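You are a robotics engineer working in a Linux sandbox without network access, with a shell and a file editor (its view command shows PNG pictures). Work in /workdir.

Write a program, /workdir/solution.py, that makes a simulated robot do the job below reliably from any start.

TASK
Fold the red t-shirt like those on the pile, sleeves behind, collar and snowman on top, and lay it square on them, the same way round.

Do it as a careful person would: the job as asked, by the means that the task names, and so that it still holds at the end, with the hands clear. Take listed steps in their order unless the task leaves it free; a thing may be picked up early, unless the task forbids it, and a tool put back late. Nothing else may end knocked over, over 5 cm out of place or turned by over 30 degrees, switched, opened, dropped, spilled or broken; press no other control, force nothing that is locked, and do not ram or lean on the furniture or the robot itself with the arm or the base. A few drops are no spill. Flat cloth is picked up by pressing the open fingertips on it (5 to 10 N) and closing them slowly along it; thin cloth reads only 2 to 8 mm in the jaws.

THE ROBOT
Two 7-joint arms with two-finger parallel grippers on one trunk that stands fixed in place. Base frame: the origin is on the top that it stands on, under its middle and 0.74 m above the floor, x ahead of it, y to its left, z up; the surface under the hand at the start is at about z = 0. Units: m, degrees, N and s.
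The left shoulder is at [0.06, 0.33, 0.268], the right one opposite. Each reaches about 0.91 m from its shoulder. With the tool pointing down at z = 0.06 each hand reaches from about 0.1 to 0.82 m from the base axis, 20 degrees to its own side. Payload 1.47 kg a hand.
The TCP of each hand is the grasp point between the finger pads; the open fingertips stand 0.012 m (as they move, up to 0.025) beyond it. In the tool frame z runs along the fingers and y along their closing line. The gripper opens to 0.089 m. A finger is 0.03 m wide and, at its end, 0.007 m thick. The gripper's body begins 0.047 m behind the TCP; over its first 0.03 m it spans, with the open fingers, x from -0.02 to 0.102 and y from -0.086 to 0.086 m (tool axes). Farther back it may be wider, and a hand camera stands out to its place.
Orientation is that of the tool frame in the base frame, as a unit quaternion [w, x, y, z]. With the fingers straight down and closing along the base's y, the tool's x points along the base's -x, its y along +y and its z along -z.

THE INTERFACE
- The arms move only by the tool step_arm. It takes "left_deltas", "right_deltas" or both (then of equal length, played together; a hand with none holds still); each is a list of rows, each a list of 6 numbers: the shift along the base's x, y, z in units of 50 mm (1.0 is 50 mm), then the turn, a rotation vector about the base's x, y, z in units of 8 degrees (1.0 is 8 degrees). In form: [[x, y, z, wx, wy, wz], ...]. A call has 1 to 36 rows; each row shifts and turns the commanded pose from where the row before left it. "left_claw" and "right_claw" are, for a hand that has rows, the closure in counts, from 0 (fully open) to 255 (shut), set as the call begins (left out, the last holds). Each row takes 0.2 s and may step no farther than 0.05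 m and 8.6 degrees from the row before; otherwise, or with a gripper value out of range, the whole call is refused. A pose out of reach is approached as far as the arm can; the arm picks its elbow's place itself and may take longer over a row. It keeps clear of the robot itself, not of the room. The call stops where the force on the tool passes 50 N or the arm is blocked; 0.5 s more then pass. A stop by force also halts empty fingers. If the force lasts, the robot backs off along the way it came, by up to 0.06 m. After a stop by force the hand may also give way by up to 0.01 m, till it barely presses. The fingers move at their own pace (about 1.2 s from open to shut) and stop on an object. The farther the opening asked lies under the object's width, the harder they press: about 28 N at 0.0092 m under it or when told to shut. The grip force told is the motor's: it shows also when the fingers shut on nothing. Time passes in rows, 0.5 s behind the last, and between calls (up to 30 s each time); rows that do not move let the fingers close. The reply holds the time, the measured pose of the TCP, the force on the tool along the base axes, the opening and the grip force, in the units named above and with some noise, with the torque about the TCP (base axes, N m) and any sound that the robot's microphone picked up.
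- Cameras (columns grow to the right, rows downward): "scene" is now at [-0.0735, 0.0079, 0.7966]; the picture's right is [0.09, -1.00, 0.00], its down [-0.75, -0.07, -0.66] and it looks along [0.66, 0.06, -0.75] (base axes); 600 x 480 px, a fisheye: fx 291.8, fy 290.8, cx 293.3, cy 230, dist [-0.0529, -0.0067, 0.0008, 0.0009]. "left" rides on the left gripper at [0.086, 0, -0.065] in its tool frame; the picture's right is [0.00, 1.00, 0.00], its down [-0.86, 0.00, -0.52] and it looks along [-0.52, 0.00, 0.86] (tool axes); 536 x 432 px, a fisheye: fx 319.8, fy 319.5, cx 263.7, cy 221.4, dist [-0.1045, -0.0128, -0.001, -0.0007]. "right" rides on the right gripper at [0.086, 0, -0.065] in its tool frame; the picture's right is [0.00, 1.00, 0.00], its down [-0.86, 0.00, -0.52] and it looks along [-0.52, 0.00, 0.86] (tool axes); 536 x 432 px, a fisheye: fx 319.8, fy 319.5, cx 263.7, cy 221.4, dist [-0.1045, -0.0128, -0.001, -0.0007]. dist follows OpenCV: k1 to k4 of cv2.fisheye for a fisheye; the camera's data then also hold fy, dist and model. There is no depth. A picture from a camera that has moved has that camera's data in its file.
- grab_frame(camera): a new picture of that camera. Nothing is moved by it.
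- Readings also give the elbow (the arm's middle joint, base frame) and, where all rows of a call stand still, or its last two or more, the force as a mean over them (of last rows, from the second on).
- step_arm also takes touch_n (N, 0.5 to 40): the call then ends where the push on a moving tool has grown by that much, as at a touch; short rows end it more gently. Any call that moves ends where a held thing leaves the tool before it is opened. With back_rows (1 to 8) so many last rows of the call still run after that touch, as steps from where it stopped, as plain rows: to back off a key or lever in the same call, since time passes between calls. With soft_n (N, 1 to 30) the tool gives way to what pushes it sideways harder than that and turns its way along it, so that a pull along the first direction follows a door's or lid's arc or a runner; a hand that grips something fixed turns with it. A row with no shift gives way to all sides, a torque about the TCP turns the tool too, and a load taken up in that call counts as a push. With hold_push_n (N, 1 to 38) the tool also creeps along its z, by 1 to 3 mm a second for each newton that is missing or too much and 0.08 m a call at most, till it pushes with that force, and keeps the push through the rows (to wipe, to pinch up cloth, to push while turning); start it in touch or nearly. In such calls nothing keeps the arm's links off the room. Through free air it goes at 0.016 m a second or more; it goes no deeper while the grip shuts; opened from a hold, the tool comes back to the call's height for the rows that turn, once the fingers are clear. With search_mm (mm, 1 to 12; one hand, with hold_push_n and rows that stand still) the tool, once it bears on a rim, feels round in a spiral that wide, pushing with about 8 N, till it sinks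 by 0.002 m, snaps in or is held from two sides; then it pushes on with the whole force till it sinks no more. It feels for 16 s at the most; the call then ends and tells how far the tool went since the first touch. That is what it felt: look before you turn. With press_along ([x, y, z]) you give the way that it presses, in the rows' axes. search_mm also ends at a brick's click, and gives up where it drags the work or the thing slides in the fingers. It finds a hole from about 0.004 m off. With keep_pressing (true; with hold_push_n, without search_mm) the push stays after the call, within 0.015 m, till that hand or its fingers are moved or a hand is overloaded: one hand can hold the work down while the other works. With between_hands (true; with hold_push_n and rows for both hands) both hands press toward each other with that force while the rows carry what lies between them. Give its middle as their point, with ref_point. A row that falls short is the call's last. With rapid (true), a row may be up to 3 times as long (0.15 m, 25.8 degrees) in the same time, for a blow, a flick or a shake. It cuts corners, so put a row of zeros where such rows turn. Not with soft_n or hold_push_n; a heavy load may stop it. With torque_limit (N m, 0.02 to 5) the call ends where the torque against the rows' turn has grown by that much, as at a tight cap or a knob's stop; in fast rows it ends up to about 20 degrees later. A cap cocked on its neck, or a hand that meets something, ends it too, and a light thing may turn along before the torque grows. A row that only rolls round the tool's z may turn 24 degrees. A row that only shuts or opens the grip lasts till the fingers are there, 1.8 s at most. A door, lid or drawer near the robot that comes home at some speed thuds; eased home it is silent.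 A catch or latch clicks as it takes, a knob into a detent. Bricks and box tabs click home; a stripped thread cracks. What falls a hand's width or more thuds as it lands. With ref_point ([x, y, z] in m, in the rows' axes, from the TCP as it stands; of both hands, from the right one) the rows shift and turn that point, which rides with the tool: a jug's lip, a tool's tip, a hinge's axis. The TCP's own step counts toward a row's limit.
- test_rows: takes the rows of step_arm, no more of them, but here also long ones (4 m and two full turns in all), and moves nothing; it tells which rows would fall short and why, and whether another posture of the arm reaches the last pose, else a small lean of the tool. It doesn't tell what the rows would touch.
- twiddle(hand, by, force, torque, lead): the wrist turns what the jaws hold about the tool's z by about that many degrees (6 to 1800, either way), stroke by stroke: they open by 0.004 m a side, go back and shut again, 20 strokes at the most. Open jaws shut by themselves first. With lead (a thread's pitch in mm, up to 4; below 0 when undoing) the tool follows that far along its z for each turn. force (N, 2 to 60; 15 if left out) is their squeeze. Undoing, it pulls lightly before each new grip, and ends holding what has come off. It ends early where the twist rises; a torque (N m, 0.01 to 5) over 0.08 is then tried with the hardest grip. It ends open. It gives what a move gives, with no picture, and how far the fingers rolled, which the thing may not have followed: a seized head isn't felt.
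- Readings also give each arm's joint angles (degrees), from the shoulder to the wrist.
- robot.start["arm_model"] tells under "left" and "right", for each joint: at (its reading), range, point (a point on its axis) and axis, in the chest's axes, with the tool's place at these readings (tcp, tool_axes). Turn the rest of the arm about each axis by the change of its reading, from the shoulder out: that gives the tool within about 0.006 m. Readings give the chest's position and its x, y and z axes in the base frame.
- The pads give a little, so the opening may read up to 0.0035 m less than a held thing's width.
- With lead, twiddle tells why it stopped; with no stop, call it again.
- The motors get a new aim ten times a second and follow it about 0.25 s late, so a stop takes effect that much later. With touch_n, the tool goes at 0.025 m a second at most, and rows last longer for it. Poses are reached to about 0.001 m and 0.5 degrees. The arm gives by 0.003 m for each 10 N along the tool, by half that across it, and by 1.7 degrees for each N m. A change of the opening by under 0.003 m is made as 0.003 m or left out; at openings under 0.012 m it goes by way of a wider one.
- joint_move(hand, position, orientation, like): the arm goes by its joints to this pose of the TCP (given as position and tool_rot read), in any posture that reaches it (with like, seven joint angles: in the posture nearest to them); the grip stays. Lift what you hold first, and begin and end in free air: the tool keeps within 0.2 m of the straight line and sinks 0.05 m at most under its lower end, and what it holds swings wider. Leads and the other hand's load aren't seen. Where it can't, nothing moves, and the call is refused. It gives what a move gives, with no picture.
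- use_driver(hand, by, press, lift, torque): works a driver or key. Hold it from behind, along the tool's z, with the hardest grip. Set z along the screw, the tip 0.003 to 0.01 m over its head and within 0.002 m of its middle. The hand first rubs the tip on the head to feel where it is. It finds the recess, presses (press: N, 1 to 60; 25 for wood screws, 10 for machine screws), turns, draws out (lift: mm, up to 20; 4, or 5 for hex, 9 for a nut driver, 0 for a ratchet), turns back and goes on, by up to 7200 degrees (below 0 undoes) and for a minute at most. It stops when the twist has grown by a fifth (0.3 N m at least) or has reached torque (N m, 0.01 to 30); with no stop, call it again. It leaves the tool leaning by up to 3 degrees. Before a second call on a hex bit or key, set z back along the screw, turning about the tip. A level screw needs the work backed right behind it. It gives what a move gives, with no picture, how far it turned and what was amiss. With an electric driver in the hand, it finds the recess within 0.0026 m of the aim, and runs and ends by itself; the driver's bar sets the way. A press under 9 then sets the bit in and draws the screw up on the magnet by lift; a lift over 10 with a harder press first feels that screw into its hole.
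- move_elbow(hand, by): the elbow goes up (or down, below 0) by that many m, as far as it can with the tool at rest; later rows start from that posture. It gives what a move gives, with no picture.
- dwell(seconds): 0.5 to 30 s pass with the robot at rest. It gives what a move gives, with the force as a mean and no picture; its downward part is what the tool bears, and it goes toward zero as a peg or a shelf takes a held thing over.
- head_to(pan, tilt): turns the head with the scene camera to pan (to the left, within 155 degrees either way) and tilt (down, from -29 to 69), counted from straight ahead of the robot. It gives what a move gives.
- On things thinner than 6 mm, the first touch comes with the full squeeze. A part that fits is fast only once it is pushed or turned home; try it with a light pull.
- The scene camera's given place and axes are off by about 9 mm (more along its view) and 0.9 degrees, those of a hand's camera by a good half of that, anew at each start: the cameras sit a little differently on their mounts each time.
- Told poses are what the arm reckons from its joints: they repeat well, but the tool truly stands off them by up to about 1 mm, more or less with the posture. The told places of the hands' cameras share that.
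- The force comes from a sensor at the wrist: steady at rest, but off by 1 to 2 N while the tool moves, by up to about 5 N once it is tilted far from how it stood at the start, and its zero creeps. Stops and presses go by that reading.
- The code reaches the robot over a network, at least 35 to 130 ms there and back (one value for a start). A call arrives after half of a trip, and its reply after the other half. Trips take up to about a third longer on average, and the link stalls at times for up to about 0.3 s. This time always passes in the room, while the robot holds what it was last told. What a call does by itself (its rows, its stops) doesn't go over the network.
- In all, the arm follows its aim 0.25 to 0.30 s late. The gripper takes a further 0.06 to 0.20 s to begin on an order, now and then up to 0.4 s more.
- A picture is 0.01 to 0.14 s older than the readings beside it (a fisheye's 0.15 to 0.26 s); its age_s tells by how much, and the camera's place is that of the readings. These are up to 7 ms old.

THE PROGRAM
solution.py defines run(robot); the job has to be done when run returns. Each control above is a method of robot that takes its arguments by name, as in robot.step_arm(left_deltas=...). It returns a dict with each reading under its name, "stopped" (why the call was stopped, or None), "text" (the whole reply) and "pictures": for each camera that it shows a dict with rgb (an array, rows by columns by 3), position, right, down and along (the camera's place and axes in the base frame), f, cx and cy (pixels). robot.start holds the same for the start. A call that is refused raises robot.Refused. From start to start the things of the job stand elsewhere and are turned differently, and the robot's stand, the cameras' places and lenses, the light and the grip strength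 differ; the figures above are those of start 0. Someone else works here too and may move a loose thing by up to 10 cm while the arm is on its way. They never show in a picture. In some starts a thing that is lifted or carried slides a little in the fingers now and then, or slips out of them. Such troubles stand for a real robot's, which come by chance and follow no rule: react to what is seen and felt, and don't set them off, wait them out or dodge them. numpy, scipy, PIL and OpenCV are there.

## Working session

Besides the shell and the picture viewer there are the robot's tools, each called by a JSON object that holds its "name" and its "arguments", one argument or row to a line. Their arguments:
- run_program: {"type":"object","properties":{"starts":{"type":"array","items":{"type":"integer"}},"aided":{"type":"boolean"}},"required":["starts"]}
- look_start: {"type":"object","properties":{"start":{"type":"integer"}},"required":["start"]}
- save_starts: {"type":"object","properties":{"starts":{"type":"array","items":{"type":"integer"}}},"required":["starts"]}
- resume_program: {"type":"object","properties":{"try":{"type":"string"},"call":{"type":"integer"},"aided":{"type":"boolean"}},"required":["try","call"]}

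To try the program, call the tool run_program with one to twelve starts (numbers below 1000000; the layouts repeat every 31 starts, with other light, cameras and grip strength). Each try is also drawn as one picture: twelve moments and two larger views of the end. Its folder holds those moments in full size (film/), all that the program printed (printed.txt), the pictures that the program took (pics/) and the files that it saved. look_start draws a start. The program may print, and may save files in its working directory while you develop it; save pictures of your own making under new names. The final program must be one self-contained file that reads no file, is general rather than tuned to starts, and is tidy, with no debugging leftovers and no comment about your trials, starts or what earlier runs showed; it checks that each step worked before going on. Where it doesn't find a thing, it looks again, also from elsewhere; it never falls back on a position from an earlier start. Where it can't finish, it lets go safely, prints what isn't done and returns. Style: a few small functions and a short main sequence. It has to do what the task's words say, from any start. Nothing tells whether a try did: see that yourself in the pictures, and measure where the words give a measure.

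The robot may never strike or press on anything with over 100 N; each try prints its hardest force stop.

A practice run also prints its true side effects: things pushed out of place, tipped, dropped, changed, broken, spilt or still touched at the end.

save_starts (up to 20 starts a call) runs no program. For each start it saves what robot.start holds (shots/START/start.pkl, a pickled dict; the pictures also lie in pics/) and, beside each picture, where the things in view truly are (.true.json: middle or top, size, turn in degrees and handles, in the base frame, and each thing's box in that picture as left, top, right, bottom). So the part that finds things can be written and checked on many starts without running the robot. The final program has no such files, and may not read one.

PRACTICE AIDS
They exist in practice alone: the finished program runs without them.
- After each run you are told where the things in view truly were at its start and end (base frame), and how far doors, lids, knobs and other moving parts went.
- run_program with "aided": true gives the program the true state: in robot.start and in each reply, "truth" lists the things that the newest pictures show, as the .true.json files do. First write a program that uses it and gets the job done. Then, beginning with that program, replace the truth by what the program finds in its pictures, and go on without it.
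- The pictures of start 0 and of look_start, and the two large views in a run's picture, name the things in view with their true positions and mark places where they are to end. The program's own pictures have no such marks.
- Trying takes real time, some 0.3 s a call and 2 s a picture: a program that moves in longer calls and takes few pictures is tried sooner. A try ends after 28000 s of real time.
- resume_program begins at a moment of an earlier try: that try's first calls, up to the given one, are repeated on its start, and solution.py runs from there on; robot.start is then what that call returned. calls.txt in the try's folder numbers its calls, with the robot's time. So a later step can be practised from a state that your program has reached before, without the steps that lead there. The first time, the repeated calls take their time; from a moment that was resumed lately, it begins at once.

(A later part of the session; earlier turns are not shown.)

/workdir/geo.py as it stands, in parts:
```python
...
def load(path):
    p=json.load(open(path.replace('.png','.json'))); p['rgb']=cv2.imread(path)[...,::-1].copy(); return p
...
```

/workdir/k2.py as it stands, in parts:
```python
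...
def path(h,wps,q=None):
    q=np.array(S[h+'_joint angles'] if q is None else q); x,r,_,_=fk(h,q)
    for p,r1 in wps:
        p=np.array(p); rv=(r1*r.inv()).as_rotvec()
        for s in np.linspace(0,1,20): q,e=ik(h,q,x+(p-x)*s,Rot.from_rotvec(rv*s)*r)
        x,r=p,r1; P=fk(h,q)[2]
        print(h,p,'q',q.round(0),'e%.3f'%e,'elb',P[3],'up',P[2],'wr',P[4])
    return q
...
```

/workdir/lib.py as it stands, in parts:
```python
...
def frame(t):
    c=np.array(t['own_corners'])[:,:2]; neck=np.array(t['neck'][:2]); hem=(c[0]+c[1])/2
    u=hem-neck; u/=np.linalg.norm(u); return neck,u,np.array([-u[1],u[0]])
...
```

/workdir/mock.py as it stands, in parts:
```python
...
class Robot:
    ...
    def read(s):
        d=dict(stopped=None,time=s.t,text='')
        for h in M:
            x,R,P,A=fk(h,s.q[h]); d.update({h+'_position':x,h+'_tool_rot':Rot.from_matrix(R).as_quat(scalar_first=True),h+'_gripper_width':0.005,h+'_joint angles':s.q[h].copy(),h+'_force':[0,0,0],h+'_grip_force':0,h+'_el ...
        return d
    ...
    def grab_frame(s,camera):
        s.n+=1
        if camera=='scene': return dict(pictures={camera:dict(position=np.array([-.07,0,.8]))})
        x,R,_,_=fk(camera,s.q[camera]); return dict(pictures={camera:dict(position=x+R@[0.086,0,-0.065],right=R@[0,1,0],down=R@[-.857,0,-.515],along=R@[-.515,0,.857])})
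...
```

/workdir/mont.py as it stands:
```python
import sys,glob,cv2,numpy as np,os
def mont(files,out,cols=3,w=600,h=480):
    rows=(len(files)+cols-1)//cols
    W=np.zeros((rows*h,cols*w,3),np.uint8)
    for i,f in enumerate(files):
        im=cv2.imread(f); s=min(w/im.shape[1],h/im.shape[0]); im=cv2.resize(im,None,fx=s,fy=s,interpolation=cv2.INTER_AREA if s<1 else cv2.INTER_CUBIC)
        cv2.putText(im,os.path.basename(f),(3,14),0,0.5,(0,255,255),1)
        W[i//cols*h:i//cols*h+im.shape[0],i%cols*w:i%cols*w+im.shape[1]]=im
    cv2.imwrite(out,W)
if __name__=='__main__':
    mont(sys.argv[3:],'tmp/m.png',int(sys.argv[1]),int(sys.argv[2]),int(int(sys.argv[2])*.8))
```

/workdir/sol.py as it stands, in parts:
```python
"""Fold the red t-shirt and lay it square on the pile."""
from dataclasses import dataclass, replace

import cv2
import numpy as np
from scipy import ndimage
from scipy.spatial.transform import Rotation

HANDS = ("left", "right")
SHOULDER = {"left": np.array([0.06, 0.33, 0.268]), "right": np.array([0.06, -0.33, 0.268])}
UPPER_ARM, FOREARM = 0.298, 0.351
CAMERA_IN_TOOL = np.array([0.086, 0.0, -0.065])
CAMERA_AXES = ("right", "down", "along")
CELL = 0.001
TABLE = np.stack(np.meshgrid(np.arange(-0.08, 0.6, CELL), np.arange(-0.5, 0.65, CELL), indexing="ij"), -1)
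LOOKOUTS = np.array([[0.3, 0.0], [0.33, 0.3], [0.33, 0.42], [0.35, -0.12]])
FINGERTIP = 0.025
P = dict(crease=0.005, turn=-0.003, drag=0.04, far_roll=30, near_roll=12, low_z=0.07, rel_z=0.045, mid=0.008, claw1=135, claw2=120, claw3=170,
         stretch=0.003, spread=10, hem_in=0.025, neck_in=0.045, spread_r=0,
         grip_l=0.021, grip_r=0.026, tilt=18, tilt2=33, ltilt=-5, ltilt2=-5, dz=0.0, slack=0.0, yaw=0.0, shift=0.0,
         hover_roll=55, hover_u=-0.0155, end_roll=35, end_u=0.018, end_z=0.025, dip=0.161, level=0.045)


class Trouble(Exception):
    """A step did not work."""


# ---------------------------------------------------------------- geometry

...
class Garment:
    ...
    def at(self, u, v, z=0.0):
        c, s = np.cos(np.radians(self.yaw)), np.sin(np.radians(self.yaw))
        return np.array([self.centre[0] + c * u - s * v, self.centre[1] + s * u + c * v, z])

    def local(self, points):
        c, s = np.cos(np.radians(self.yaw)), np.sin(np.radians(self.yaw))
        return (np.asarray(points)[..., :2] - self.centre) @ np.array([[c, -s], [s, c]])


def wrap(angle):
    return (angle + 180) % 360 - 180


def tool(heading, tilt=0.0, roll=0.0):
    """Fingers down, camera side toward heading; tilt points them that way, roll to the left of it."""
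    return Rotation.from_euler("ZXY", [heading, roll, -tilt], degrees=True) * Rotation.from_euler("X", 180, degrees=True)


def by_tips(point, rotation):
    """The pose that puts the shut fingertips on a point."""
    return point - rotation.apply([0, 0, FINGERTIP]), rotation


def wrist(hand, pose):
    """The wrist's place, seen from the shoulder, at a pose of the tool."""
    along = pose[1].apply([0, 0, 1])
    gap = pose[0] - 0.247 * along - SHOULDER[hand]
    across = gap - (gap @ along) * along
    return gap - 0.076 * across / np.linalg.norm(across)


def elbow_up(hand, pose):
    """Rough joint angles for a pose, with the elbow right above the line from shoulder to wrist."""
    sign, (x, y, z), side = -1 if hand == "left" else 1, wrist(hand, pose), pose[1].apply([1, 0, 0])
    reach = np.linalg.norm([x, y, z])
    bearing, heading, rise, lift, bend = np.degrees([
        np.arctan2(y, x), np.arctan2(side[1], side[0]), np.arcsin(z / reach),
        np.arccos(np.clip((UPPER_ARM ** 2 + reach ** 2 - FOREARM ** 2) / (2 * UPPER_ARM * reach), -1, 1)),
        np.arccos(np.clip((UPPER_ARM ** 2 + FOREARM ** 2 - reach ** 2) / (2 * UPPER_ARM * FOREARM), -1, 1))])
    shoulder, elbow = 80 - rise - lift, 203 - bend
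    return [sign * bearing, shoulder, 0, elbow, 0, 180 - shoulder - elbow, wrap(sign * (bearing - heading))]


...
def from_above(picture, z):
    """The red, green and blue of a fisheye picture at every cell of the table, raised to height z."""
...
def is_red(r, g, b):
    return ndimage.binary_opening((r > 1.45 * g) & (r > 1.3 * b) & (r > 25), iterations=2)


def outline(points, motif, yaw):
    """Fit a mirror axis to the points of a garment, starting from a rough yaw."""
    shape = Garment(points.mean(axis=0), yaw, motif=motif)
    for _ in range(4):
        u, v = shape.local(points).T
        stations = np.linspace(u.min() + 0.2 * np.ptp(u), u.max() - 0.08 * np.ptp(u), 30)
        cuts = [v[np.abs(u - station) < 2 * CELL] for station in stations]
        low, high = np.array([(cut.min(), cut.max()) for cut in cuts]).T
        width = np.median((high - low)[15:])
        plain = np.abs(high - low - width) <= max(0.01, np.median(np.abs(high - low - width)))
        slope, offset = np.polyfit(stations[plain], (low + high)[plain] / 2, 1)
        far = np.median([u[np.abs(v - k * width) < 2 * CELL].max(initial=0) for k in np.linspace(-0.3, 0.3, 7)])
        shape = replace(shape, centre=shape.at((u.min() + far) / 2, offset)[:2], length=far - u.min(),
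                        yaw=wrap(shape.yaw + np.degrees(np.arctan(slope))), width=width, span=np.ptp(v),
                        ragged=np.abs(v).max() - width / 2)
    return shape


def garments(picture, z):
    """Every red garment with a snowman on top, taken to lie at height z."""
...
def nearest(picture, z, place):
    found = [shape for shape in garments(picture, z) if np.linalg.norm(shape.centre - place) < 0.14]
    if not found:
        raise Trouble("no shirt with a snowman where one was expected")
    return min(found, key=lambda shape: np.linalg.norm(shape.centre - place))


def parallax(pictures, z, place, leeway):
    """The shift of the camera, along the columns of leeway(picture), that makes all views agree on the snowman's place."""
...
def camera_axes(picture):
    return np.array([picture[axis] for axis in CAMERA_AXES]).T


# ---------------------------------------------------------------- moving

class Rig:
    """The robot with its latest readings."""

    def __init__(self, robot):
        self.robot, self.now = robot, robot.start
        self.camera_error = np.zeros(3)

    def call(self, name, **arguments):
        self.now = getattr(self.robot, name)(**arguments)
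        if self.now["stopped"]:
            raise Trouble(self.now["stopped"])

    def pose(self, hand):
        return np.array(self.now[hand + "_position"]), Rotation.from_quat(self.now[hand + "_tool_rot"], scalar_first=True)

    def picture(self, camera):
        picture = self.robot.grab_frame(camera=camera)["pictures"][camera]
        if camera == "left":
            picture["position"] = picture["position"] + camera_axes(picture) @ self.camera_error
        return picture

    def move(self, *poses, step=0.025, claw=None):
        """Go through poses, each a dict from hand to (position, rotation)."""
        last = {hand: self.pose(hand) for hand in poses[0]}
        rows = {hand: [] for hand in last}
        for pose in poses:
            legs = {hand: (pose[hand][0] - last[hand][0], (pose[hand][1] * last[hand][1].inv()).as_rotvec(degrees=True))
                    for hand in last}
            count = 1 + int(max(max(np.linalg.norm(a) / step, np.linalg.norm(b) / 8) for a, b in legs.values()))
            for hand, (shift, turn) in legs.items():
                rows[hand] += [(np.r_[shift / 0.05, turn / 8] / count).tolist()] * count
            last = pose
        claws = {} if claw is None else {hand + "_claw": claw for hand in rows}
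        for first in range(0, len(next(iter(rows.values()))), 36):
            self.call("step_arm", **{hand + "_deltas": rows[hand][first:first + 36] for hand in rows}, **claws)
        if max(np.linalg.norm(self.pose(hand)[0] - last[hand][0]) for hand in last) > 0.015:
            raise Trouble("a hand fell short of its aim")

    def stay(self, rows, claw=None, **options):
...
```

```bash
cd /workdir && python3 mont.py 4 450 runs/019_start29/pics/{035,043,047,083,091,099}_scene.png runs/019_start29/pics/{092_right,093_left}.png runs/019_start26/pics/{045,049}_*.png runs/019_start29/pics/{044,045}_*.png 2>&1 | tail -1; ls runs/019_start20/film
```

```text
AttributeError: 'NoneType' object has no attribute 'shape'
00_0s.png
01_6s.png
02_19s.png
03_31s.png
04_44s.png
05_58s.png
06_64s.png
07_77s.png
08_88s.png
09_100s.png
10_114s.png
11_116s.png
```

View /workdir/tmp/m.png

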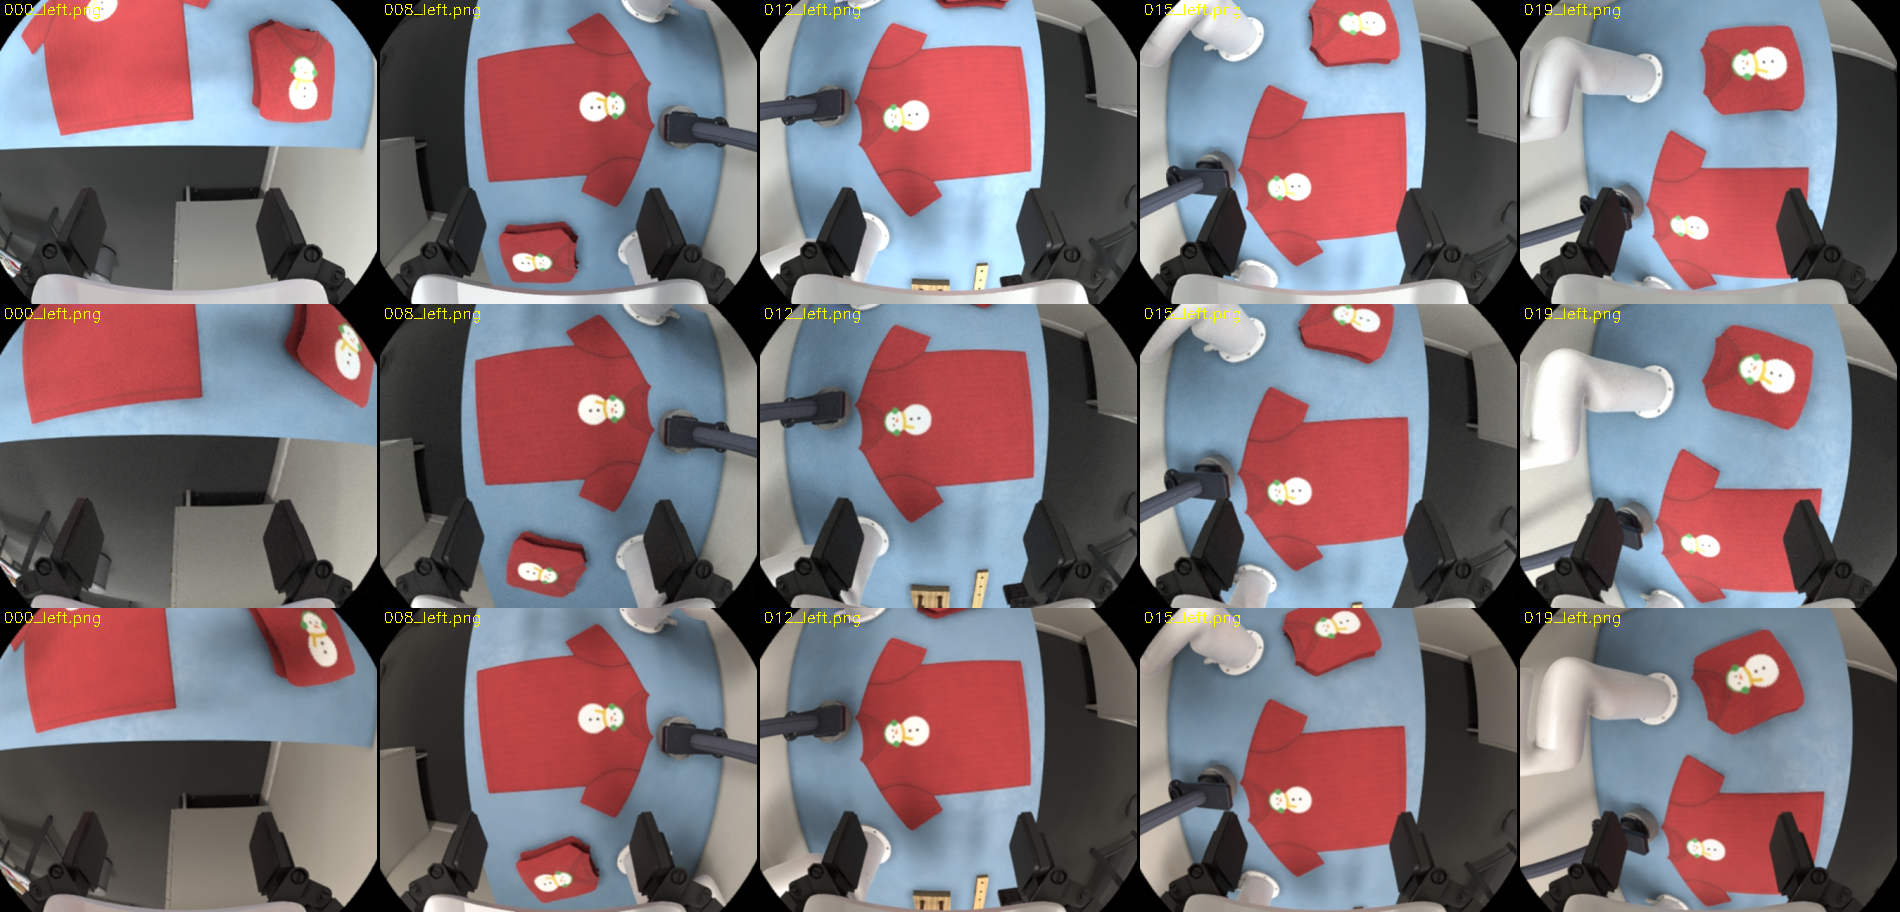

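```bash
cd /workdir && sed -i "s/mont(sys.argv\[3:\],/mont([f for f in sys.argv[3:] if os.path.exists(f)],/" mont.py && python3 mont.py 4 450 runs/019_start29/pics/{035,043,047,083,091,099}_scene.png runs/019_start29/pics/{092_right,093_left}.png runs/019_start29/pics/{036,044,048,053}_right.png && echo ok
```

```text
ok
```

View /workdir/tmp/m.png

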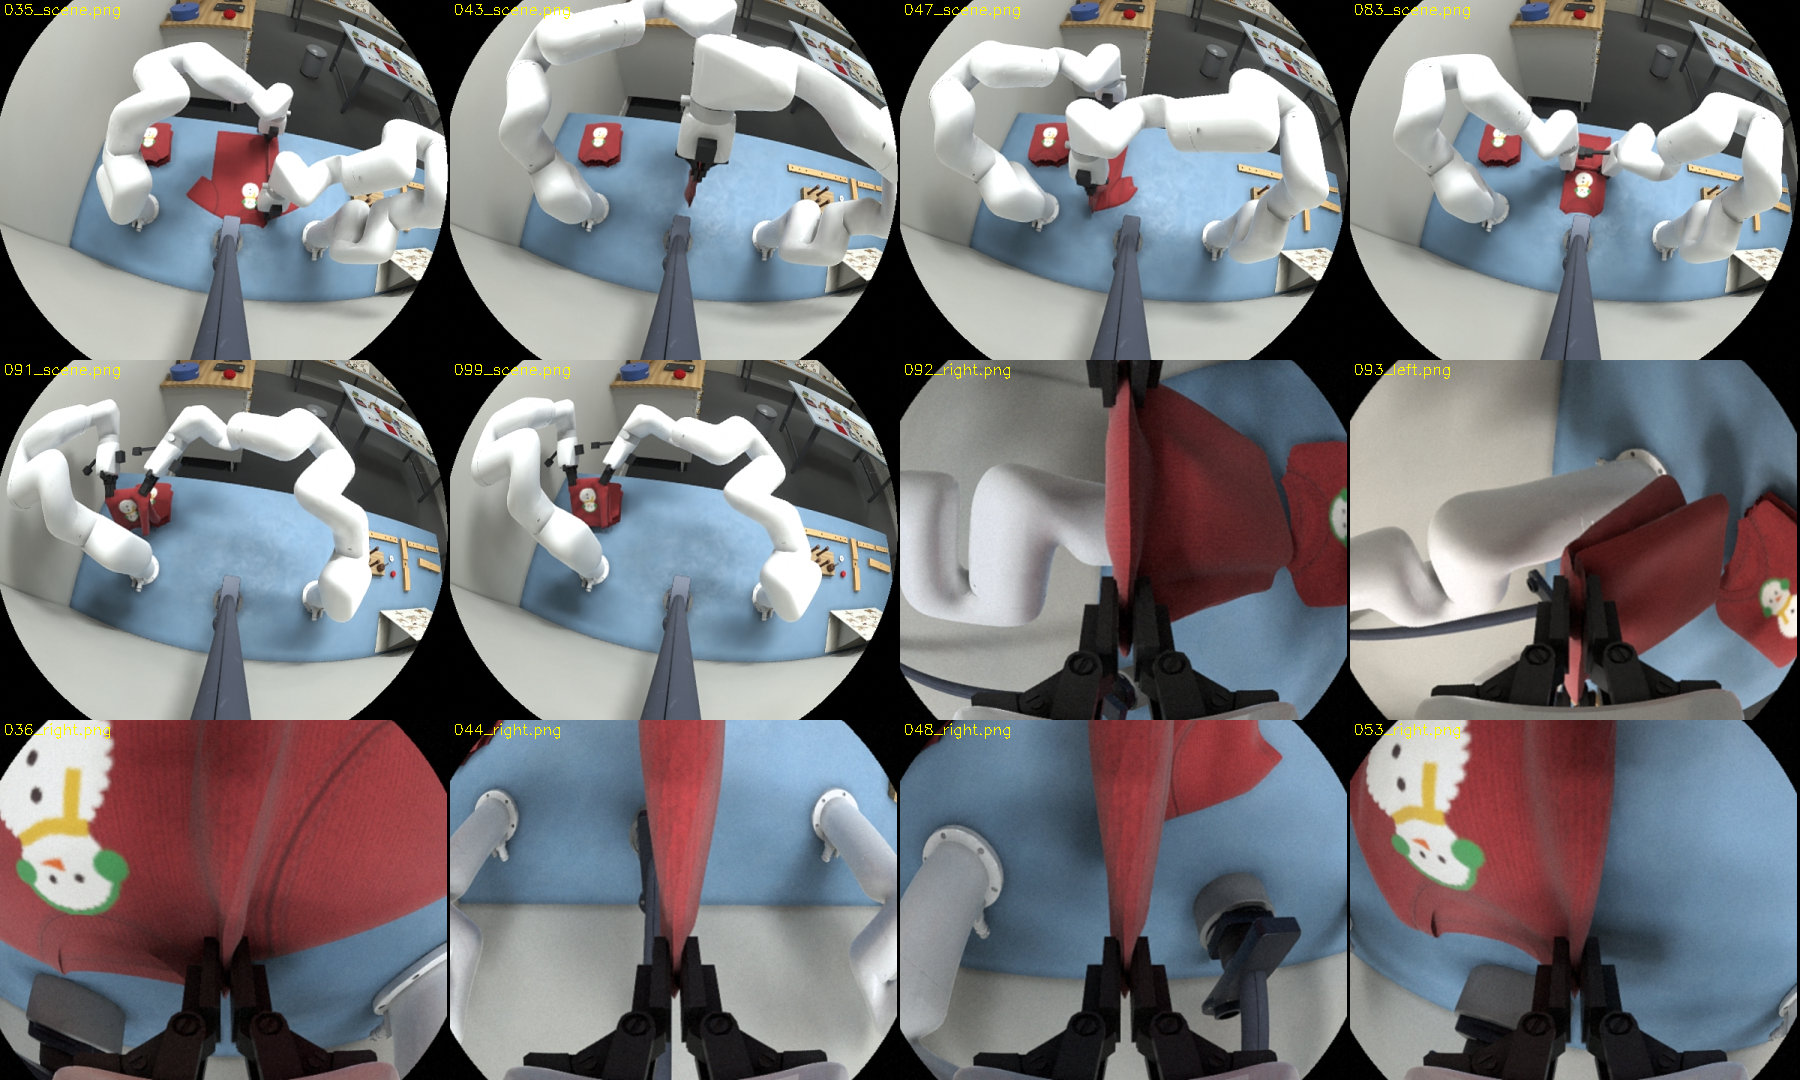

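```bash
cd /workdir && cp sol.py sol_v2.py && cat mock.py | head -80; cat kin.py | head -50
```

```text
"""kinematic dry run of sol.py"""
import numpy as np,pickle,sys,importlib
from scipy.spatial.transform import Rotation as Rot
S=pickle.load(open('/workdir/shots/0/start.pkl','rb'))
CH=np.array([0,0,0.268])
M={h:{k:np.array(v,float) for k,v in S['arm_model'][h].items()} for h in('left','right')}
def rod(a,t):
    K=np.array([[0,-a[2],a[1]],[a[2],0,-a[0]],[-a[1],a[0],0]]); return np.eye(3)+np.sin(t)*K+(1-np.cos(t))*K@K
def fk(h,q):
    m=M[h]; Rm=np.eye(3); t=np.zeros(3); P=[];A=[]
    for i in range(7):
        p=Rm@m['point'][i]+t; a=Rm@m['axis'][i]; a=a/np.linalg.norm(a); P.append(p+CH);A.append(a)
        r=rod(a,np.radians(q[i]-m['at'][i])); Rm=r@Rm; t=r@(t-p)+p
    return Rm@m['tcp']+t+CH, Rm@m['tool_axes'].T, np.array(P),np.array(A)
def ik(h,q,p,R,it=30,like=None):
    q=np.array(q,float)
    for n in range(it):
        x,rr,P,A=fk(h,q); e=np.r_[p-x,Rot.from_matrix(R@rr.T).as_rotvec()*0.3]
        if np.linalg.norm(e)<3e-4 and (like is None or n>it*0.7): break
        J=np.c_[np.cross(A,x-P),A*0.3].T
        Ji=J.T@np.linalg.inv(J@J.T+1e-4*np.eye(6)); dq=Ji@e
        if like is not None and n<it*0.7: dq+=0.3*(np.eye(7)-np.linalg.pinv(J)@J)@np.radians(like-q)
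        dq*=min(1,0.2/np.abs(dq).max()); q+=np.degrees(dq)
        q=np.clip(q,M[h]['range'][:,0],M[h]['range'][:,1])
    return q,np.linalg.norm(e)
def segd(a,b,c,d):
    s=np.linspace(0,1,9)[:,None]; return np.linalg.norm((a+s*(b-a))[:,None]-(c+s*(d-c))[None],axis=2).min()
def caps(h,q):
    x,R,P,A=fk(h,q); z=R[:,2]; cam=x+R@[0.086,0,-0.065]
    return [(P[1],P[2],.05),(P[3],P[4],.05),(P[4],P[6],.05),(P[6],x-0.1*z,.042),(cam,cam-0.03*z,.02)]
class Refused(Exception): pass
class Robot:
    Refused=Refused
    def __init__(s,start=S,verbose=False):
        s.q={h:np.array(start[h+'_joint angles'],float) for h in M}; s.cmd={h:fk(h,s.q[h])[:2] for h in M}
        s.n=0; s.verbose=verbose; s.worst={}; s.t=0; s.start=dict(start,**s.read()); s.cur={}
    def read(s):
        d=dict(stopped=None,time=s.t,text='')
        for h in M:
            x,R,P,A=fk(h,s.q[h]); d.update({h+'_position':x,h+'_tool_rot':Rot.from_matrix(R).as_quat(scalar_first=True),h+'_gripper_width':0.005,h+'_joint angles':s.q[h].copy(),h+'_force':[0,0,0],h+'_grip_force':0,h+'_elbow':P[3]})
        return d
    def note(s,k,v):
        if v<s.worst.get(k,(9e9,))[0]: s.worst[k]=(v,s.n)
        s.cur[k]=min(v,s.cur.get(k,9e9))
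    def check(s):
        for h in M:
            x,R,P,A=fk(h,s.q[h]); c=h[0]
            s.note(c+'wall',P[2:5,0].min()+0.155)
            s.note(c+'near',np.linalg.norm(P[5]-P[1])-0.13); s.note(c+'far',0.648-np.linalg.norm(P[5]-P[1]))
            s.note(c+'lim',np.minimum(s.q[h]-M[h]['range'][:,0],M[h]['range'][:,1]-s.q[h]).min()/1000)
            s.note(c+'low',P[2:6,2].min()-0.17)
            s.note(c+'mast',min(segd(a,b,np.array([-.05,0,0]),np.array([-.08,0,.8]))-r-.035 for a,b,r in caps(h,s.q[h])))
            if h=='left': s.note('lside',0.58-P[2:6,1].max())
        s.note('arms',min(segd(a,b,c,d)-r-t for a,b,r in caps('left',s.q['left']) for c,d,t in caps('right',s.q['right'])))
    def end(s,name):
        if s.verbose: print(s.n,name,*[f"{h[0]} {fk(h,s.q[h])[0].round(3).tolist()} {s.q[h].round().astype(int).tolist()}".replace(', ',',') for h in M],{k:round(float(v),3) for k,v in s.cur.items() if v<0.04})
        s.cur={}; return s.read()
    def step_arm(s,left_deltas=None,right_deltas=None,**k):
        s.n+=1; D={h:d for h,d in(('left',left_deltas),('right',right_deltas)) if d is not None}
        N=len(next(iter(D.values()))); assert 1<=N<=36
        for i in range(N):
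            for h,d in D.items():
                r=np.array(d[i],float); assert np.linalg.norm(r[:3])<=1.0001 and np.linalg.norm(r[3:])*8<=8.6
                s.cmd[h]=(s.cmd[h][0]+r[:3]*0.05,Rot.from_rotvec(r[3:]*8,degrees=True).as_matrix()@s.cmd[h][1])
                s.q[h],e=ik(h,s.q[h],*s.cmd[h]); s.note(h[0]+'err',0.05-e*10)
            s.check(); s.t+=0.2
        return s.end('step')
    def joint_move(s,hand,position,orientation,like=None):
        s.n+=1; R=Rot.from_quat(orientation,scalar_first=True).as_matrix(); like=np.array(like,float)
        q,e=ik(hand,like,np.array(position),R,100,like); q0=s.q[hand]; s.note(hand[0]+'err',0.05-e*10)
        for u in np.linspace(0,1,10): s.q[hand]=q0+(q-q0)*u; s.check()
        s.cmd[hand]=(np.array(position),R); s.t+=3
        return s.end('joint')
    def dwell(s,seconds): s.n+=1; s.t+=seconds; return s.read()
    def head_to(s,**k): s.n+=1; return s.read()
    def grab_frame(s,camera):
        s.n+=1
        if camera=='scene': return dict(pictures={camera:dict(position=np.array([-.07,0,.8]))})
        x,R,_,_=fk(camera,s.q[camera]); return dict(pictures={camera:dict(position=x+R@[0.086,0,-0.065],right=R@[0,1,0],down=R@[-.857,0,-.515],along=R@[-.515,0,.857])})
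if __name__=='__main__':
import numpy as np,pickle
from scipy.spatial.transform import Rotation as Rot
from lib import ori
S=pickle.load(open('/workdir/shots/0/start.pkl','rb'))
CH=np.array([0,0,0.268])
def fk(h,q):
    m=S['arm_model'][h]; Rm=np.eye(3); t=np.zeros(3); P=[];A=[]
    for i in range(7):
        p=Rm@np.array(m['point'][i])+t; a=Rm@np.array(m['axis'][i]); P.append(p+CH);A.append(a)
        r=Rot.from_rotvec(a/np.linalg.norm(a)*np.radians(q[i]-m['at'][i])).as_matrix()
        Rm=r@Rm; t=r@(t-p)+p
    return Rm@np.array(m['tcp'])+t+CH, Rot.from_matrix(Rm@np.array(m['tool_axes']).T), np.array(P),np.array(A)
def ik(h,q,p,r,it=30):
    q=np.array(q,float)
    for _ in range(it):
        x,rr,P,A=fk(h,q); e=np.r_[p-x,(r*rr.inv()).as_rotvec()*0.3]
        if np.linalg.norm(e)<1e-4: break
        J=np.c_[np.cross(A,x-P),A*0.3].T
        dq=J.T@np.linalg.solve(J@J.T+1e-4*np.eye(6),e); dq*=min(1,0.2/np.abs(dq).max())
        q+=np.degrees(dq)
    return q,np.linalg.norm(e)
if __name__=='__main__':
    np.set_printoptions(precision=3,suppress=True)
    for h,q in [('left',[22.1, -57.1, -24.9, 163.7, -24.8, 62.6, -164.1]),('right',[80.5, 16.3, -43.8, 141.4, 23.5, 29.1, -164.6]),('left',[0]*7),('right',[0]*7)]:
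        x,r,P,A=fk(h,q); print(h,x,r.as_quat()); print(np.c_[P,A])
    q=S['left_joint angles']; p0=np.array(S['left_position'])
    for s in np.linspace(0,1,20): q,e=ik('left',q,p0+(np.array([.36,.35,.22])-p0)*s,ori(0))
    print(q)
    q=S['right_joint angles']; p0=np.array(S['right_position'])
    for s in np.linspace(0,1,20): q,e=ik('right',q,p0+(np.array([.36,-.05,.25])-p0)*s,ori(0))
    print(q)
    for s in np.linspace(0,1,20): q,e=ik('right',q,np.array([.36,-.05,.25])*(1-s)+np.array([.396,-.103,.026])*s,ori(0))
    print(q)
```

```bash
cd /workdir && python3 - <<'E'
s=open('sol_v2.py').read()
head='''"""Fold the red t-shirt and lay it square on the pile.

The shirt is lifted by its right fold line and laid down in a Z, which leaves both sides and sleeves beneath it.
The strip that remains is lifted by its middle and laid on the pile with the collar half on top.
"""
from dataclasses import dataclass, replace

import cv2
import numpy as np
from scipy import ndimage
from scipy.spatial.transform import Rotation

HANDS = ("left", "right")
SHOULDER = {"left": np.array([0.06, 0.33, 0.268]), "right": np.array([0.06, -0.33, 0.268])}
UPPER_ARM, FOREARM, WRIST_REACH = 0.298, 0.351, 0.63
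FINGERTIP = 0.025  # the shut fingertips stand this far beyond the TCP
CAMERA_IN_TOOL = np.array([0.086, 0.0, -0.065])
CAMERA_AXES = ("right", "down", "along")
CELL = 0.001
TABLE = np.stack(np.meshgrid(np.arange(-0.08, 0.6, CELL), np.arange(-0.5, 0.65, CELL), indexing="ij"), -1)
LOOKOUTS = np.array([[0.3, 0.0], [0.33, 0.3], [0.33, 0.42], [0.35, -0.12]])
BED = np.array([0.272, 0.012])  # where both hands reach all of the shirt
FLARE = 0.012  # a strip grows this much wider when it is folded in half
ROUNDS = 8
P = dict(twist=0, twist_l=0, hold_tilt=32, turn=0.009, edge_in=0.0)


'''
mid=s[s.index('class Trouble'):s.index('# ---------------------------------------------------------------- moving')]
tail='''# ---------------------------------------------------------------- moving

class Rig:
    """The robot with its latest readings."""

    def __init__(self, robot):
        self.robot, self.now = robot, robot.start
        self.camera_error = np.zeros(3)
        self.hanging = 0.0  # the length of cloth below the fingers

    def call(self, name, **arguments):
        try:
            self.now = getattr(self.robot, name)(**arguments)
        except self.robot.Refused as refusal:
            raise Trouble(f"{name} was refused: {refusal}") from refusal
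        if self.now["stopped"]:
            raise Trouble(f"{name} was stopped: {self.now['stopped']}")

    def pose(self, hand):
        return np.array(self.now[hand + "_position"]), Rotation.from_quat(self.now[hand + "_tool_rot"], scalar_first=True)

    def picture(self, camera):
        picture = self.robot.grab_frame(camera=camera)["pictures"][camera]
        if camera == "left":
            picture["position"] = picture["position"] + camera_axes(picture) @ self.camera_error
        return picture

    def move(self, *poses, step=0.025, claw=None):
        """Go through poses, each a dict from hand to (position, rotation)."""
        last = {hand: self.pose(hand) for hand in poses[0]}
        rows = {hand: [] for hand in last}
        for pose in poses:
            legs = {hand: (pose[hand][0] - last[hand][0], (pose[hand][1] * last[hand][1].inv()).as_rotvec(degrees=True))
                    for hand in last}
            count = 1 + int(max(max(np.linalg.norm(a) / step, np.linalg.norm(b) / 8) for a, b in legs.values()))
            for hand, (shift, turn) in legs.items():
                rows[hand] += [(np.r_[shift / 0.05, turn / 8] / count).tolist()] * count
            last = pose
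        claws = {} if claw is None else {hand + "_claw": claw for hand in rows}
        for first in range(0, len(next(iter(rows.values()))), 36):
            self.call("step_arm", **{hand + "_deltas": rows[hand][first:first + 36] for hand in rows}, **claws)
        if max(np.linalg.norm(self.pose(hand)[0] - last[hand][0]) for hand in last) > 0.015:
            raise Trouble("a hand fell short of its aim")

    def stay(self, rows, claw=None, **options):
        claws = {} if claw is None else {hand + "_claw": claw for hand in HANDS}
        self.call("step_arm", **{hand + "_deltas": [[0] * 6] * rows for hand in HANDS}, **claws, **options)

    def swing(self, hand, pose):
        """Go by the joints to a pose in free air, with the elbow up and so clear of the wall behind."""
        self.call("joint_move", hand=hand, position=pose[0].tolist(),
                  orientation=pose[1].as_quat(scalar_first=True).tolist(), like=elbow_up(hand, pose))

    def pinch(self, hanging):
        """Press the open fingertips of both hands on the cloth and shut them along it."""
        self.stay(7, hold_push_n=7, press_along=[0, 0, -1])
        self.stay(1, claw=255, hold_push_n=7, press_along=[0, 0, -1])
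        self.check_hold()
        self.hanging = hanging

    def check_hold(self):
        if min(self.now[hand + "_gripper_width"] for hand in HANDS) < 0.0015:
            raise Trouble("a hand holds no cloth")

    def release(self):
        self.hanging = 0.0
        self.stay(1, claw=170)


def park(rig):
    """Take both hands out of the scene camera's view of the table, and open them."""
    rig.swing("right", (np.array([0.36, -0.3, 0.27]), tool(0)))
    rig.swing("left", (np.array([0.42, 0.08, 0.33]), tool(90)))
    rig.stay(1, claw=0)


def let_go(rig):
    """Lay whatever hangs from the hands face up on the table, open them and rise."""
    poses = {hand: rig.pose(hand) for hand in HANDS}
    middle = (poses["left"][0] + poses["right"][0]) / 2
    if rig.hanging and middle[2] > 0.06:
        way = np.cross(poses["left"][1].apply([1, 0, 0]), [0, 0, 1])[:2]
        way, high = way / np.linalg.norm(way) * rig.hanging, max(middle[2], rig.hanging + 0.05)
        stations = [*middle[:2], high], [*(BED - 0.5 * way), high], [*(BED - 0.5 * way), rig.hanging], [*(BED + 0.4 * way), 0.05]
        with suppress(Trouble):
            rig.move(*({hand: (poses[hand][0] - middle + station, poses[hand][1]) for hand in HANDS} for station in stations))
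    with suppress(Trouble):
        rig.release()
    with suppress(Trouble):
        rig.move({hand: (np.maximum(rig.pose(hand)[0], [-1, -1, 0.18]), rig.pose(hand)[1]) for hand in HANDS})


# ---------------------------------------------------------------- looking

def look_down(rig, place, height, heading=90, roll=0):
    """A picture by the left hand's camera from above a place."""
    rotation = tool(heading, 20, roll)
    rig.swing("left", (np.r_[place, height] - rotation.apply(CAMERA_IN_TOOL), rotation))
    rig.call("dwell", seconds=0.5)
    return rig.picture("left")


def search(rig, scene, z, wanted, name):
    """A rough outline of a garment, from the scene picture or else from one lookout of the hand after another."""
    for lookout in (None, *LOOKOUTS):
        picture = scene if lookout is None else look_down(rig, lookout, 0.46, roll=15)
        for shape in filter(wanted, garments(picture, z)):
            return shape
    raise Trouble(f"the {name} was not found")


def calibrate(rig, scene):
    """Learn how far the hand's camera sits from its told place, from three views of the flat shirt; give its outline."""
    place = search(rig, scene, 0.003, lambda shape: shape.length > 0.3, "shirt").centre
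    views = (-90, 0), (90, 0.16), (90, 0)
    pictures = [look_down(rig, place + [0, shift], 0.48, heading) for heading, shift in views]
    rig.camera_error += parallax(pictures, 0.003, place, camera_axes)
    return nearest(rig.picture("left"), 0.003, place)


def measure_pile(rig, place, top=0.05):
    """The pile's outline and height, from two views."""
    pictures = [look_down(rig, place + shift, 0.44, roll=20) for shift in ([0.06, -0.09], [0.05, 0.04])]
    top -= parallax(pictures, top, place, lambda picture: np.eye(3)[:, 2:])[0]
    return replace(nearest(pictures[1], top - 0.008, place), top=top)


def find_pile(rig, scene):
    rough = search(rig, scene, 0.05, lambda shape: shape.length < 0.3 and np.linalg.norm(shape.centre - BED) > 0.12, "pile")
    return measure_pile(rig, rough.centre)


def find_shirt(rig, scene, pile):
    rough = search(rig, scene, 0.003, lambda shape: np.linalg.norm(shape.centre - pile.centre) > 0.12, "shirt")
    return nearest(look_down(rig, rough.centre, 0.48), 0.003 if rough.span > 0.3 else 0.012, rough.centre)


def check_unmoved(rig, scene, *shapes):
    """Make sure that no table shows now where the earlier scene picture had these garments."""
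    picture = rig.picture("scene")
    for shape in shapes:
        near = (np.abs(shape.local(TABLE)) < [shape.length / 2 + 0.04, shape.span / 2 + 0.04]).all(axis=-1)
        bared = near & is_red(*from_above(scene, shape.top)) & is_table(*from_above(picture, shape.top))
        if ndimage.binary_opening(bared, iterations=2).sum() * CELL ** 2 > 0.0006:
            raise Trouble("the shirt or the pile has been moved")


def sides_are_neat(shirt, pile, leeway):
    """Whether the shirt is a straight strip of the right width with the snowman in its middle."""
    return max(abs(shirt.width + FLARE - pile.span), shirt.ragged, abs(shirt.local(shirt.motif)[1])) < leeway


def report(rig, pile):
    """Compare the outline of the grown pile with the one that it had."""
    stack = measure_pile(rig, pile.centre, pile.top)
    if stack.top < pile.top + 0.01:
        raise Trouble("the pile has not grown")
    excess = max(stack.length - pile.length, stack.span - pile.span, abs(stack.local(stack.motif)[1]))
    if excess > 0.025:
        print(f"Not done: the shirt lies folded on the pile, but is out of square by {100 * excess:.1f} cm.")
    else:
        print("Done: the shirt lies folded on the pile.")


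# ---------------------------------------------------------------- folding

def lengthwise(frame, v, z, lean=0.0, taut=1.0):
    """Both hands on a line along a shirt, the right at the shoulder and the left at the hem.

    taut spreads them, so that the cloth hangs flat; lean turns the fingers toward the cloth that trails them.
    """
    shoulder, hem = 0.045 - frame.length / 2, frame.length / 2 - 0.025 + 0.003 * taut
    return {"right": (frame.at(shoulder, v, z), tool(frame.yaw + P["twist"] * taut, -15, 12 * lean)),
            "left": (frame.at(hem, v, z), tool(frame.yaw + P["twist_l"] * taut, 10 * taut, 30 * lean))}


def crosswise(frame, u, z, roll=0.0, tilt=None):
    """The fingertips of both hands on a line across a strip; the right hand rolls less where its reach demands it."""
    tilt = tilt or P["hold_tilt"]
    side = max(0.08, frame.width / 2)
    left = by_tips(frame.at(u, side - 0.021, z), tool(frame.yaw + 90, -5, roll))
    for eased in np.arange(roll, -31, -1.0):
        right = by_tips(frame.at(u, 0.026 - side, z - 0.002), tool(frame.yaw + 90, tilt, eased))
        if np.linalg.norm(wrist("right", right)) < WRIST_REACH:
            return {"left": left, "right": right}
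    raise Trouble("the pile is out of the right hand's reach")


def lift_by_side(rig, scene, shirt, crease):
    """Pinch the shirt at both ends of its right fold line and raise it."""
    for hand in HANDS:
        rig.swing(hand, lengthwise(shirt, crease, 0.14, taut=0)[hand])
    rig.move(lengthwise(shirt, crease, 0.034, taut=0), claw=135)
    check_unmoved(rig, scene, shirt)
    rig.pinch(shirt.span / 2 - crease)
    rig.move(lengthwise(shirt, crease, 0.05, taut=0), lengthwise(shirt, crease + 0.03, 0.12))
    rig.check_hold()


def lay_in_z(rig, bed, width):
    """Lay the left side down going left, then the body over it going right, drawing the right side in beneath."""
    end = 0.01 - width / 2
    body = width - 0.011 + P["turn"] - 0.009
    turn = end + body + 0.04
    rig.move(lengthwise(bed, -0.02, 0.25), lengthwise(bed, turn - 0.15, rig.hanging + 0.03))
    rig.check_hold()
    rig.move(lengthwise(bed, turn - 0.14, rig.hanging), lengthwise(bed, turn, body + 0.02), step=0.015)
    rig.move(lengthwise(bed, turn - 0.55 * body, 0.02 + 0.72 * body, 1), lengthwise(bed, turn - 0.88 * body, 0.07, 1),
             lengthwise(bed, end, 0.045, 1), step=0.015)
    rig.check_hold()
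    rig.release()
    rig.move(lengthwise(bed, end - 0.015, 0.085, 1), lengthwise(bed, end, 0.16))


def fold_sides(rig, scene, shirt, flat, pile):
    """Fold both sides under, afresh if they are folded already."""
    width = pile.span - FLARE
    spine = shirt.at(0, shirt.local(shirt.motif)[1])[:2]
    lift_by_side(rig, scene, replace(flat, centre=spine, yaw=shirt.yaw), -width / 2 - 0.001 + (P["edge_in"] if shirt.span < 0.3 else 0))
    lay_in_z(rig, replace(flat, centre=np.minimum(BED, [1, pile.centre[1] - 0.27]), yaw=0.0), width)


def lift_by_fold(rig, scene, shirt, pile):
    """Pinch a strip across its middle, or a shirt folded in half at that fold, and raise it above the pile's top."""
    fold = 0.008 if shirt.length > 1.4 * pile.length else shirt.length / 2
    rig.swing("left", (shirt.at(fold, 0.12, 0.16), tool(shirt.yaw + 90, -5)))
    rig.swing("right", crosswise(shirt, fold, 0.137, tilt=10)["right"])
    rig.move(crosswise(shirt, fold, 0.075, tilt=18), crosswise(shirt, fold, 0.015, tilt=18), claw=120)
    check_unmoved(rig, scene, shirt, pile)
    rig.pinch(shirt.length / 2 + fold)
    # Tilting the right hand further once it has the cloth keeps the side beneath it from swinging out.
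    rig.move(crosswise(shirt, fold, 0.025, tilt=18), crosswise(shirt, fold, 0.095),
             crosswise(shirt, fold, pile.top + rig.hanging - 0.013), step=0.02)
    rig.check_hold()


def lay_on_pile(rig, scene, shirt, pile):
    """Set the hanging ends on the pile's collar edge and lower the fold in an arc to the opposite edge."""
    def between(share):
        return replace(shirt, centre=shirt.centre + share * (pile.centre - shirt.centre),
                       yaw=shirt.yaw + share * wrap(pile.yaw - shirt.yaw))

    goal, high = between(1), pile.top + rig.hanging - 0.003
    start, end = -pile.length / 2 - 0.0155, pile.length / 2 - 0.018
    arc = [crosswise(goal, start + (end - 0.045 - start) * np.sin(a), pile.top + 0.03 + 0.136 * np.cos(a), 55 - 20 * np.sin(a))
           for a in np.radians([20, 40, 60, 85])] + [crosswise(goal, end, pile.top + 0.025, 35)]
    rig.move(crosswise(between(0.4), 0, high, 28), crosswise(between(0.8), start / 2, high, 55), crosswise(goal, start, high, 55))
    rig.check_hold()
    check_unmoved(rig, scene, pile)
    rig.move(crosswise(goal, start, pile.top + 0.161, 55), step=0.012)
    rig.move(*arc, step=0.012)
    rig.check_hold()
    rig.release()
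    rig.move(crosswise(goal, end + 0.02, pile.top + 0.065, 35), crosswise(goal, end + 0.005, pile.top + 0.125, 20), step=0.02)
    rig.move({"right": (np.array([0.35, -0.05, 0.25]), tool(90, 20))}, step=0.04)


def run(robot):
    """In each round, look at the shirt and the pile and take the step that the shirt's shape calls for."""
    rig, flat = Rig(robot), None
    for turn in range(ROUNDS):
        try:
            rig.call("head_to", pan=10, tilt=65)
            park(rig)
            scene = rig.picture("scene")
            flat = flat or calibrate(rig, scene)
            pile = find_pile(rig, scene)
            shirt = find_shirt(rig, scene, pile)
            if shirt.length > 0.85 * flat.length and not sides_are_neat(shirt, pile, leeway=0.008 + 0.002 * turn):
                fold_sides(rig, scene, shirt, flat, pile)
            elif shirt.span < pile.span + 0.04:
                lift_by_fold(rig, scene, shirt, pile)
                lay_on_pile(rig, scene, shirt, pile)
                park(rig)
                return report(rig, pile)
            else:
                raise Trouble("the shirt lies crumpled")
        except Trouble as trouble:
            print("Trouble:", trouble)
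            let_go(rig)
    print("Not done: the shirt does not lie folded on the pile.")
'''
mid=mid.replace('''def outline(''','''def is_table(r, g, b):
    return (b > 1.25 * r) & (b > 40)


def outline(''').replace("return [sign * bearing, shoulder, 0, elbow, 0, 180 - shoulder - elbow, wrap(sign * (bearing - heading))]","return np.array([sign * bearing, shoulder, 0, elbow, 0, 180 - shoulder - elbow, wrap(sign * (bearing - heading))]).tolist()")
open('sol.py','w').write((head+mid+tail).replace("from dataclasses","from contextlib import suppress\nfrom dataclasses"))
E
python3 - <<'E'
import sys; sys.path.insert(0,'/workdir')
import pickle,numpy as np,sol,glob,geo
for i in range(0,32):
    s=pickle.load(open(f'/workdir/shots/{i}/start.pkl','rb')); p=s['pictures']['scene']
    r,g,b=sol.from_above(p,0.0); red=sol.is_red(r,g,b)
    m=(np.abs(sol.TABLE-[0.3,0.1])<[0.18,0.45]).all(-1)&~red&(b>40)
    q=(b/np.maximum(r,1))[m]; 
    blue=q[q>1.25]; print(i,'table',np.percentile(blue,[5,50]).round(2),'rest',np.percentile(q[(q<=1.25)&(q>0.8)],[50,95]).round(2),end=' | ' if i%2==0 else '\n')
E
```

```text
0 table [1.34 1.41] rest [0.99 1.2 ] | 1 table [1.43 1.49] rest [1.   1.19]
2 table [1.37 1.43] rest [1.01 1.2 ] | 3 table [1.35 1.42] rest [0.99 1.2 ]
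4 table [1.3  1.35] rest [0.98 1.22] | 5 table [1.46 1.6 ] rest [1.08 1.19]
6 table [1.3  1.35] rest [0.95 1.22] | 7 table [1.25 1.29] rest [0.95 1.25]
8 table [1.27 1.31] rest [0.96 1.23] | 9 table [1.35 1.42] rest [0.99 1.21]
10 table [1.25 1.29] rest [1.12 1.25] | 11 table [1.28 1.34] rest [0.93 1.23]
12 table [1.38 1.45] rest [1.   1.19] | 13 table [1.43 1.55] rest [1.06 1.19]
14 table [1.25 1.25] rest [1.16 1.22] | 15 table [1.36 1.43] rest [0.99 1.21]
16 table [1.33 1.38] rest [0.98 1.21] | 17 table [1.31 1.37] rest [0.97 1.21]
18 table [1.29 1.35] rest [0.92 1.22] | 19 table [1.32 1.4 ] rest [0.95 1.21]
20 table [1.42 1.5 ] rest [1.04 1.19] | 21 table [1.25 1.26] rest [1.2  1.24]
22 table [1.26 1.3 ] rest [0.94 1.25] | 23 table [1.25 1.28] rest [1.02 1.25]
24 table [1.38 1.45] rest [0.99 1.19] | 25 table [1.45 1.54] rest [1.03 1.18]
26 table [1.25 1.27] rest [1.21 1.25] | 27 table [1.34 1.4 ] rest [0.99 1.21]
28 table [1.37 1.43] rest [1.  1.2] | 29 table [1.39 1.46] rest [1.   1.19]
30 table [1.37 1.43] rest [1.   1.21] | Traceback (most recent call last):
  File "<stdin>", line 8, in <module>
    return _quantile_unchecked(
        a, q, axis, out, overwrite_input, method, keepdims, weights)
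    return _ureduce(a,
                    func=_quantile_ureduce_func,
    ...<5 lines>...
                    overwrite_input=overwrite_input,
                    method=method)
    r = func(a, **kwargs)
    result = _quantile(arr,
                       quantiles=q,
    ...<2 lines>...
                       out=out,
                       weights=wgt)
    slices_having_nans = np.isnan(arr[-1, ...])
                                  ~~~^^^^^^^^^
IndexError: index -1 is out of bounds for axis 0 with size 0
```

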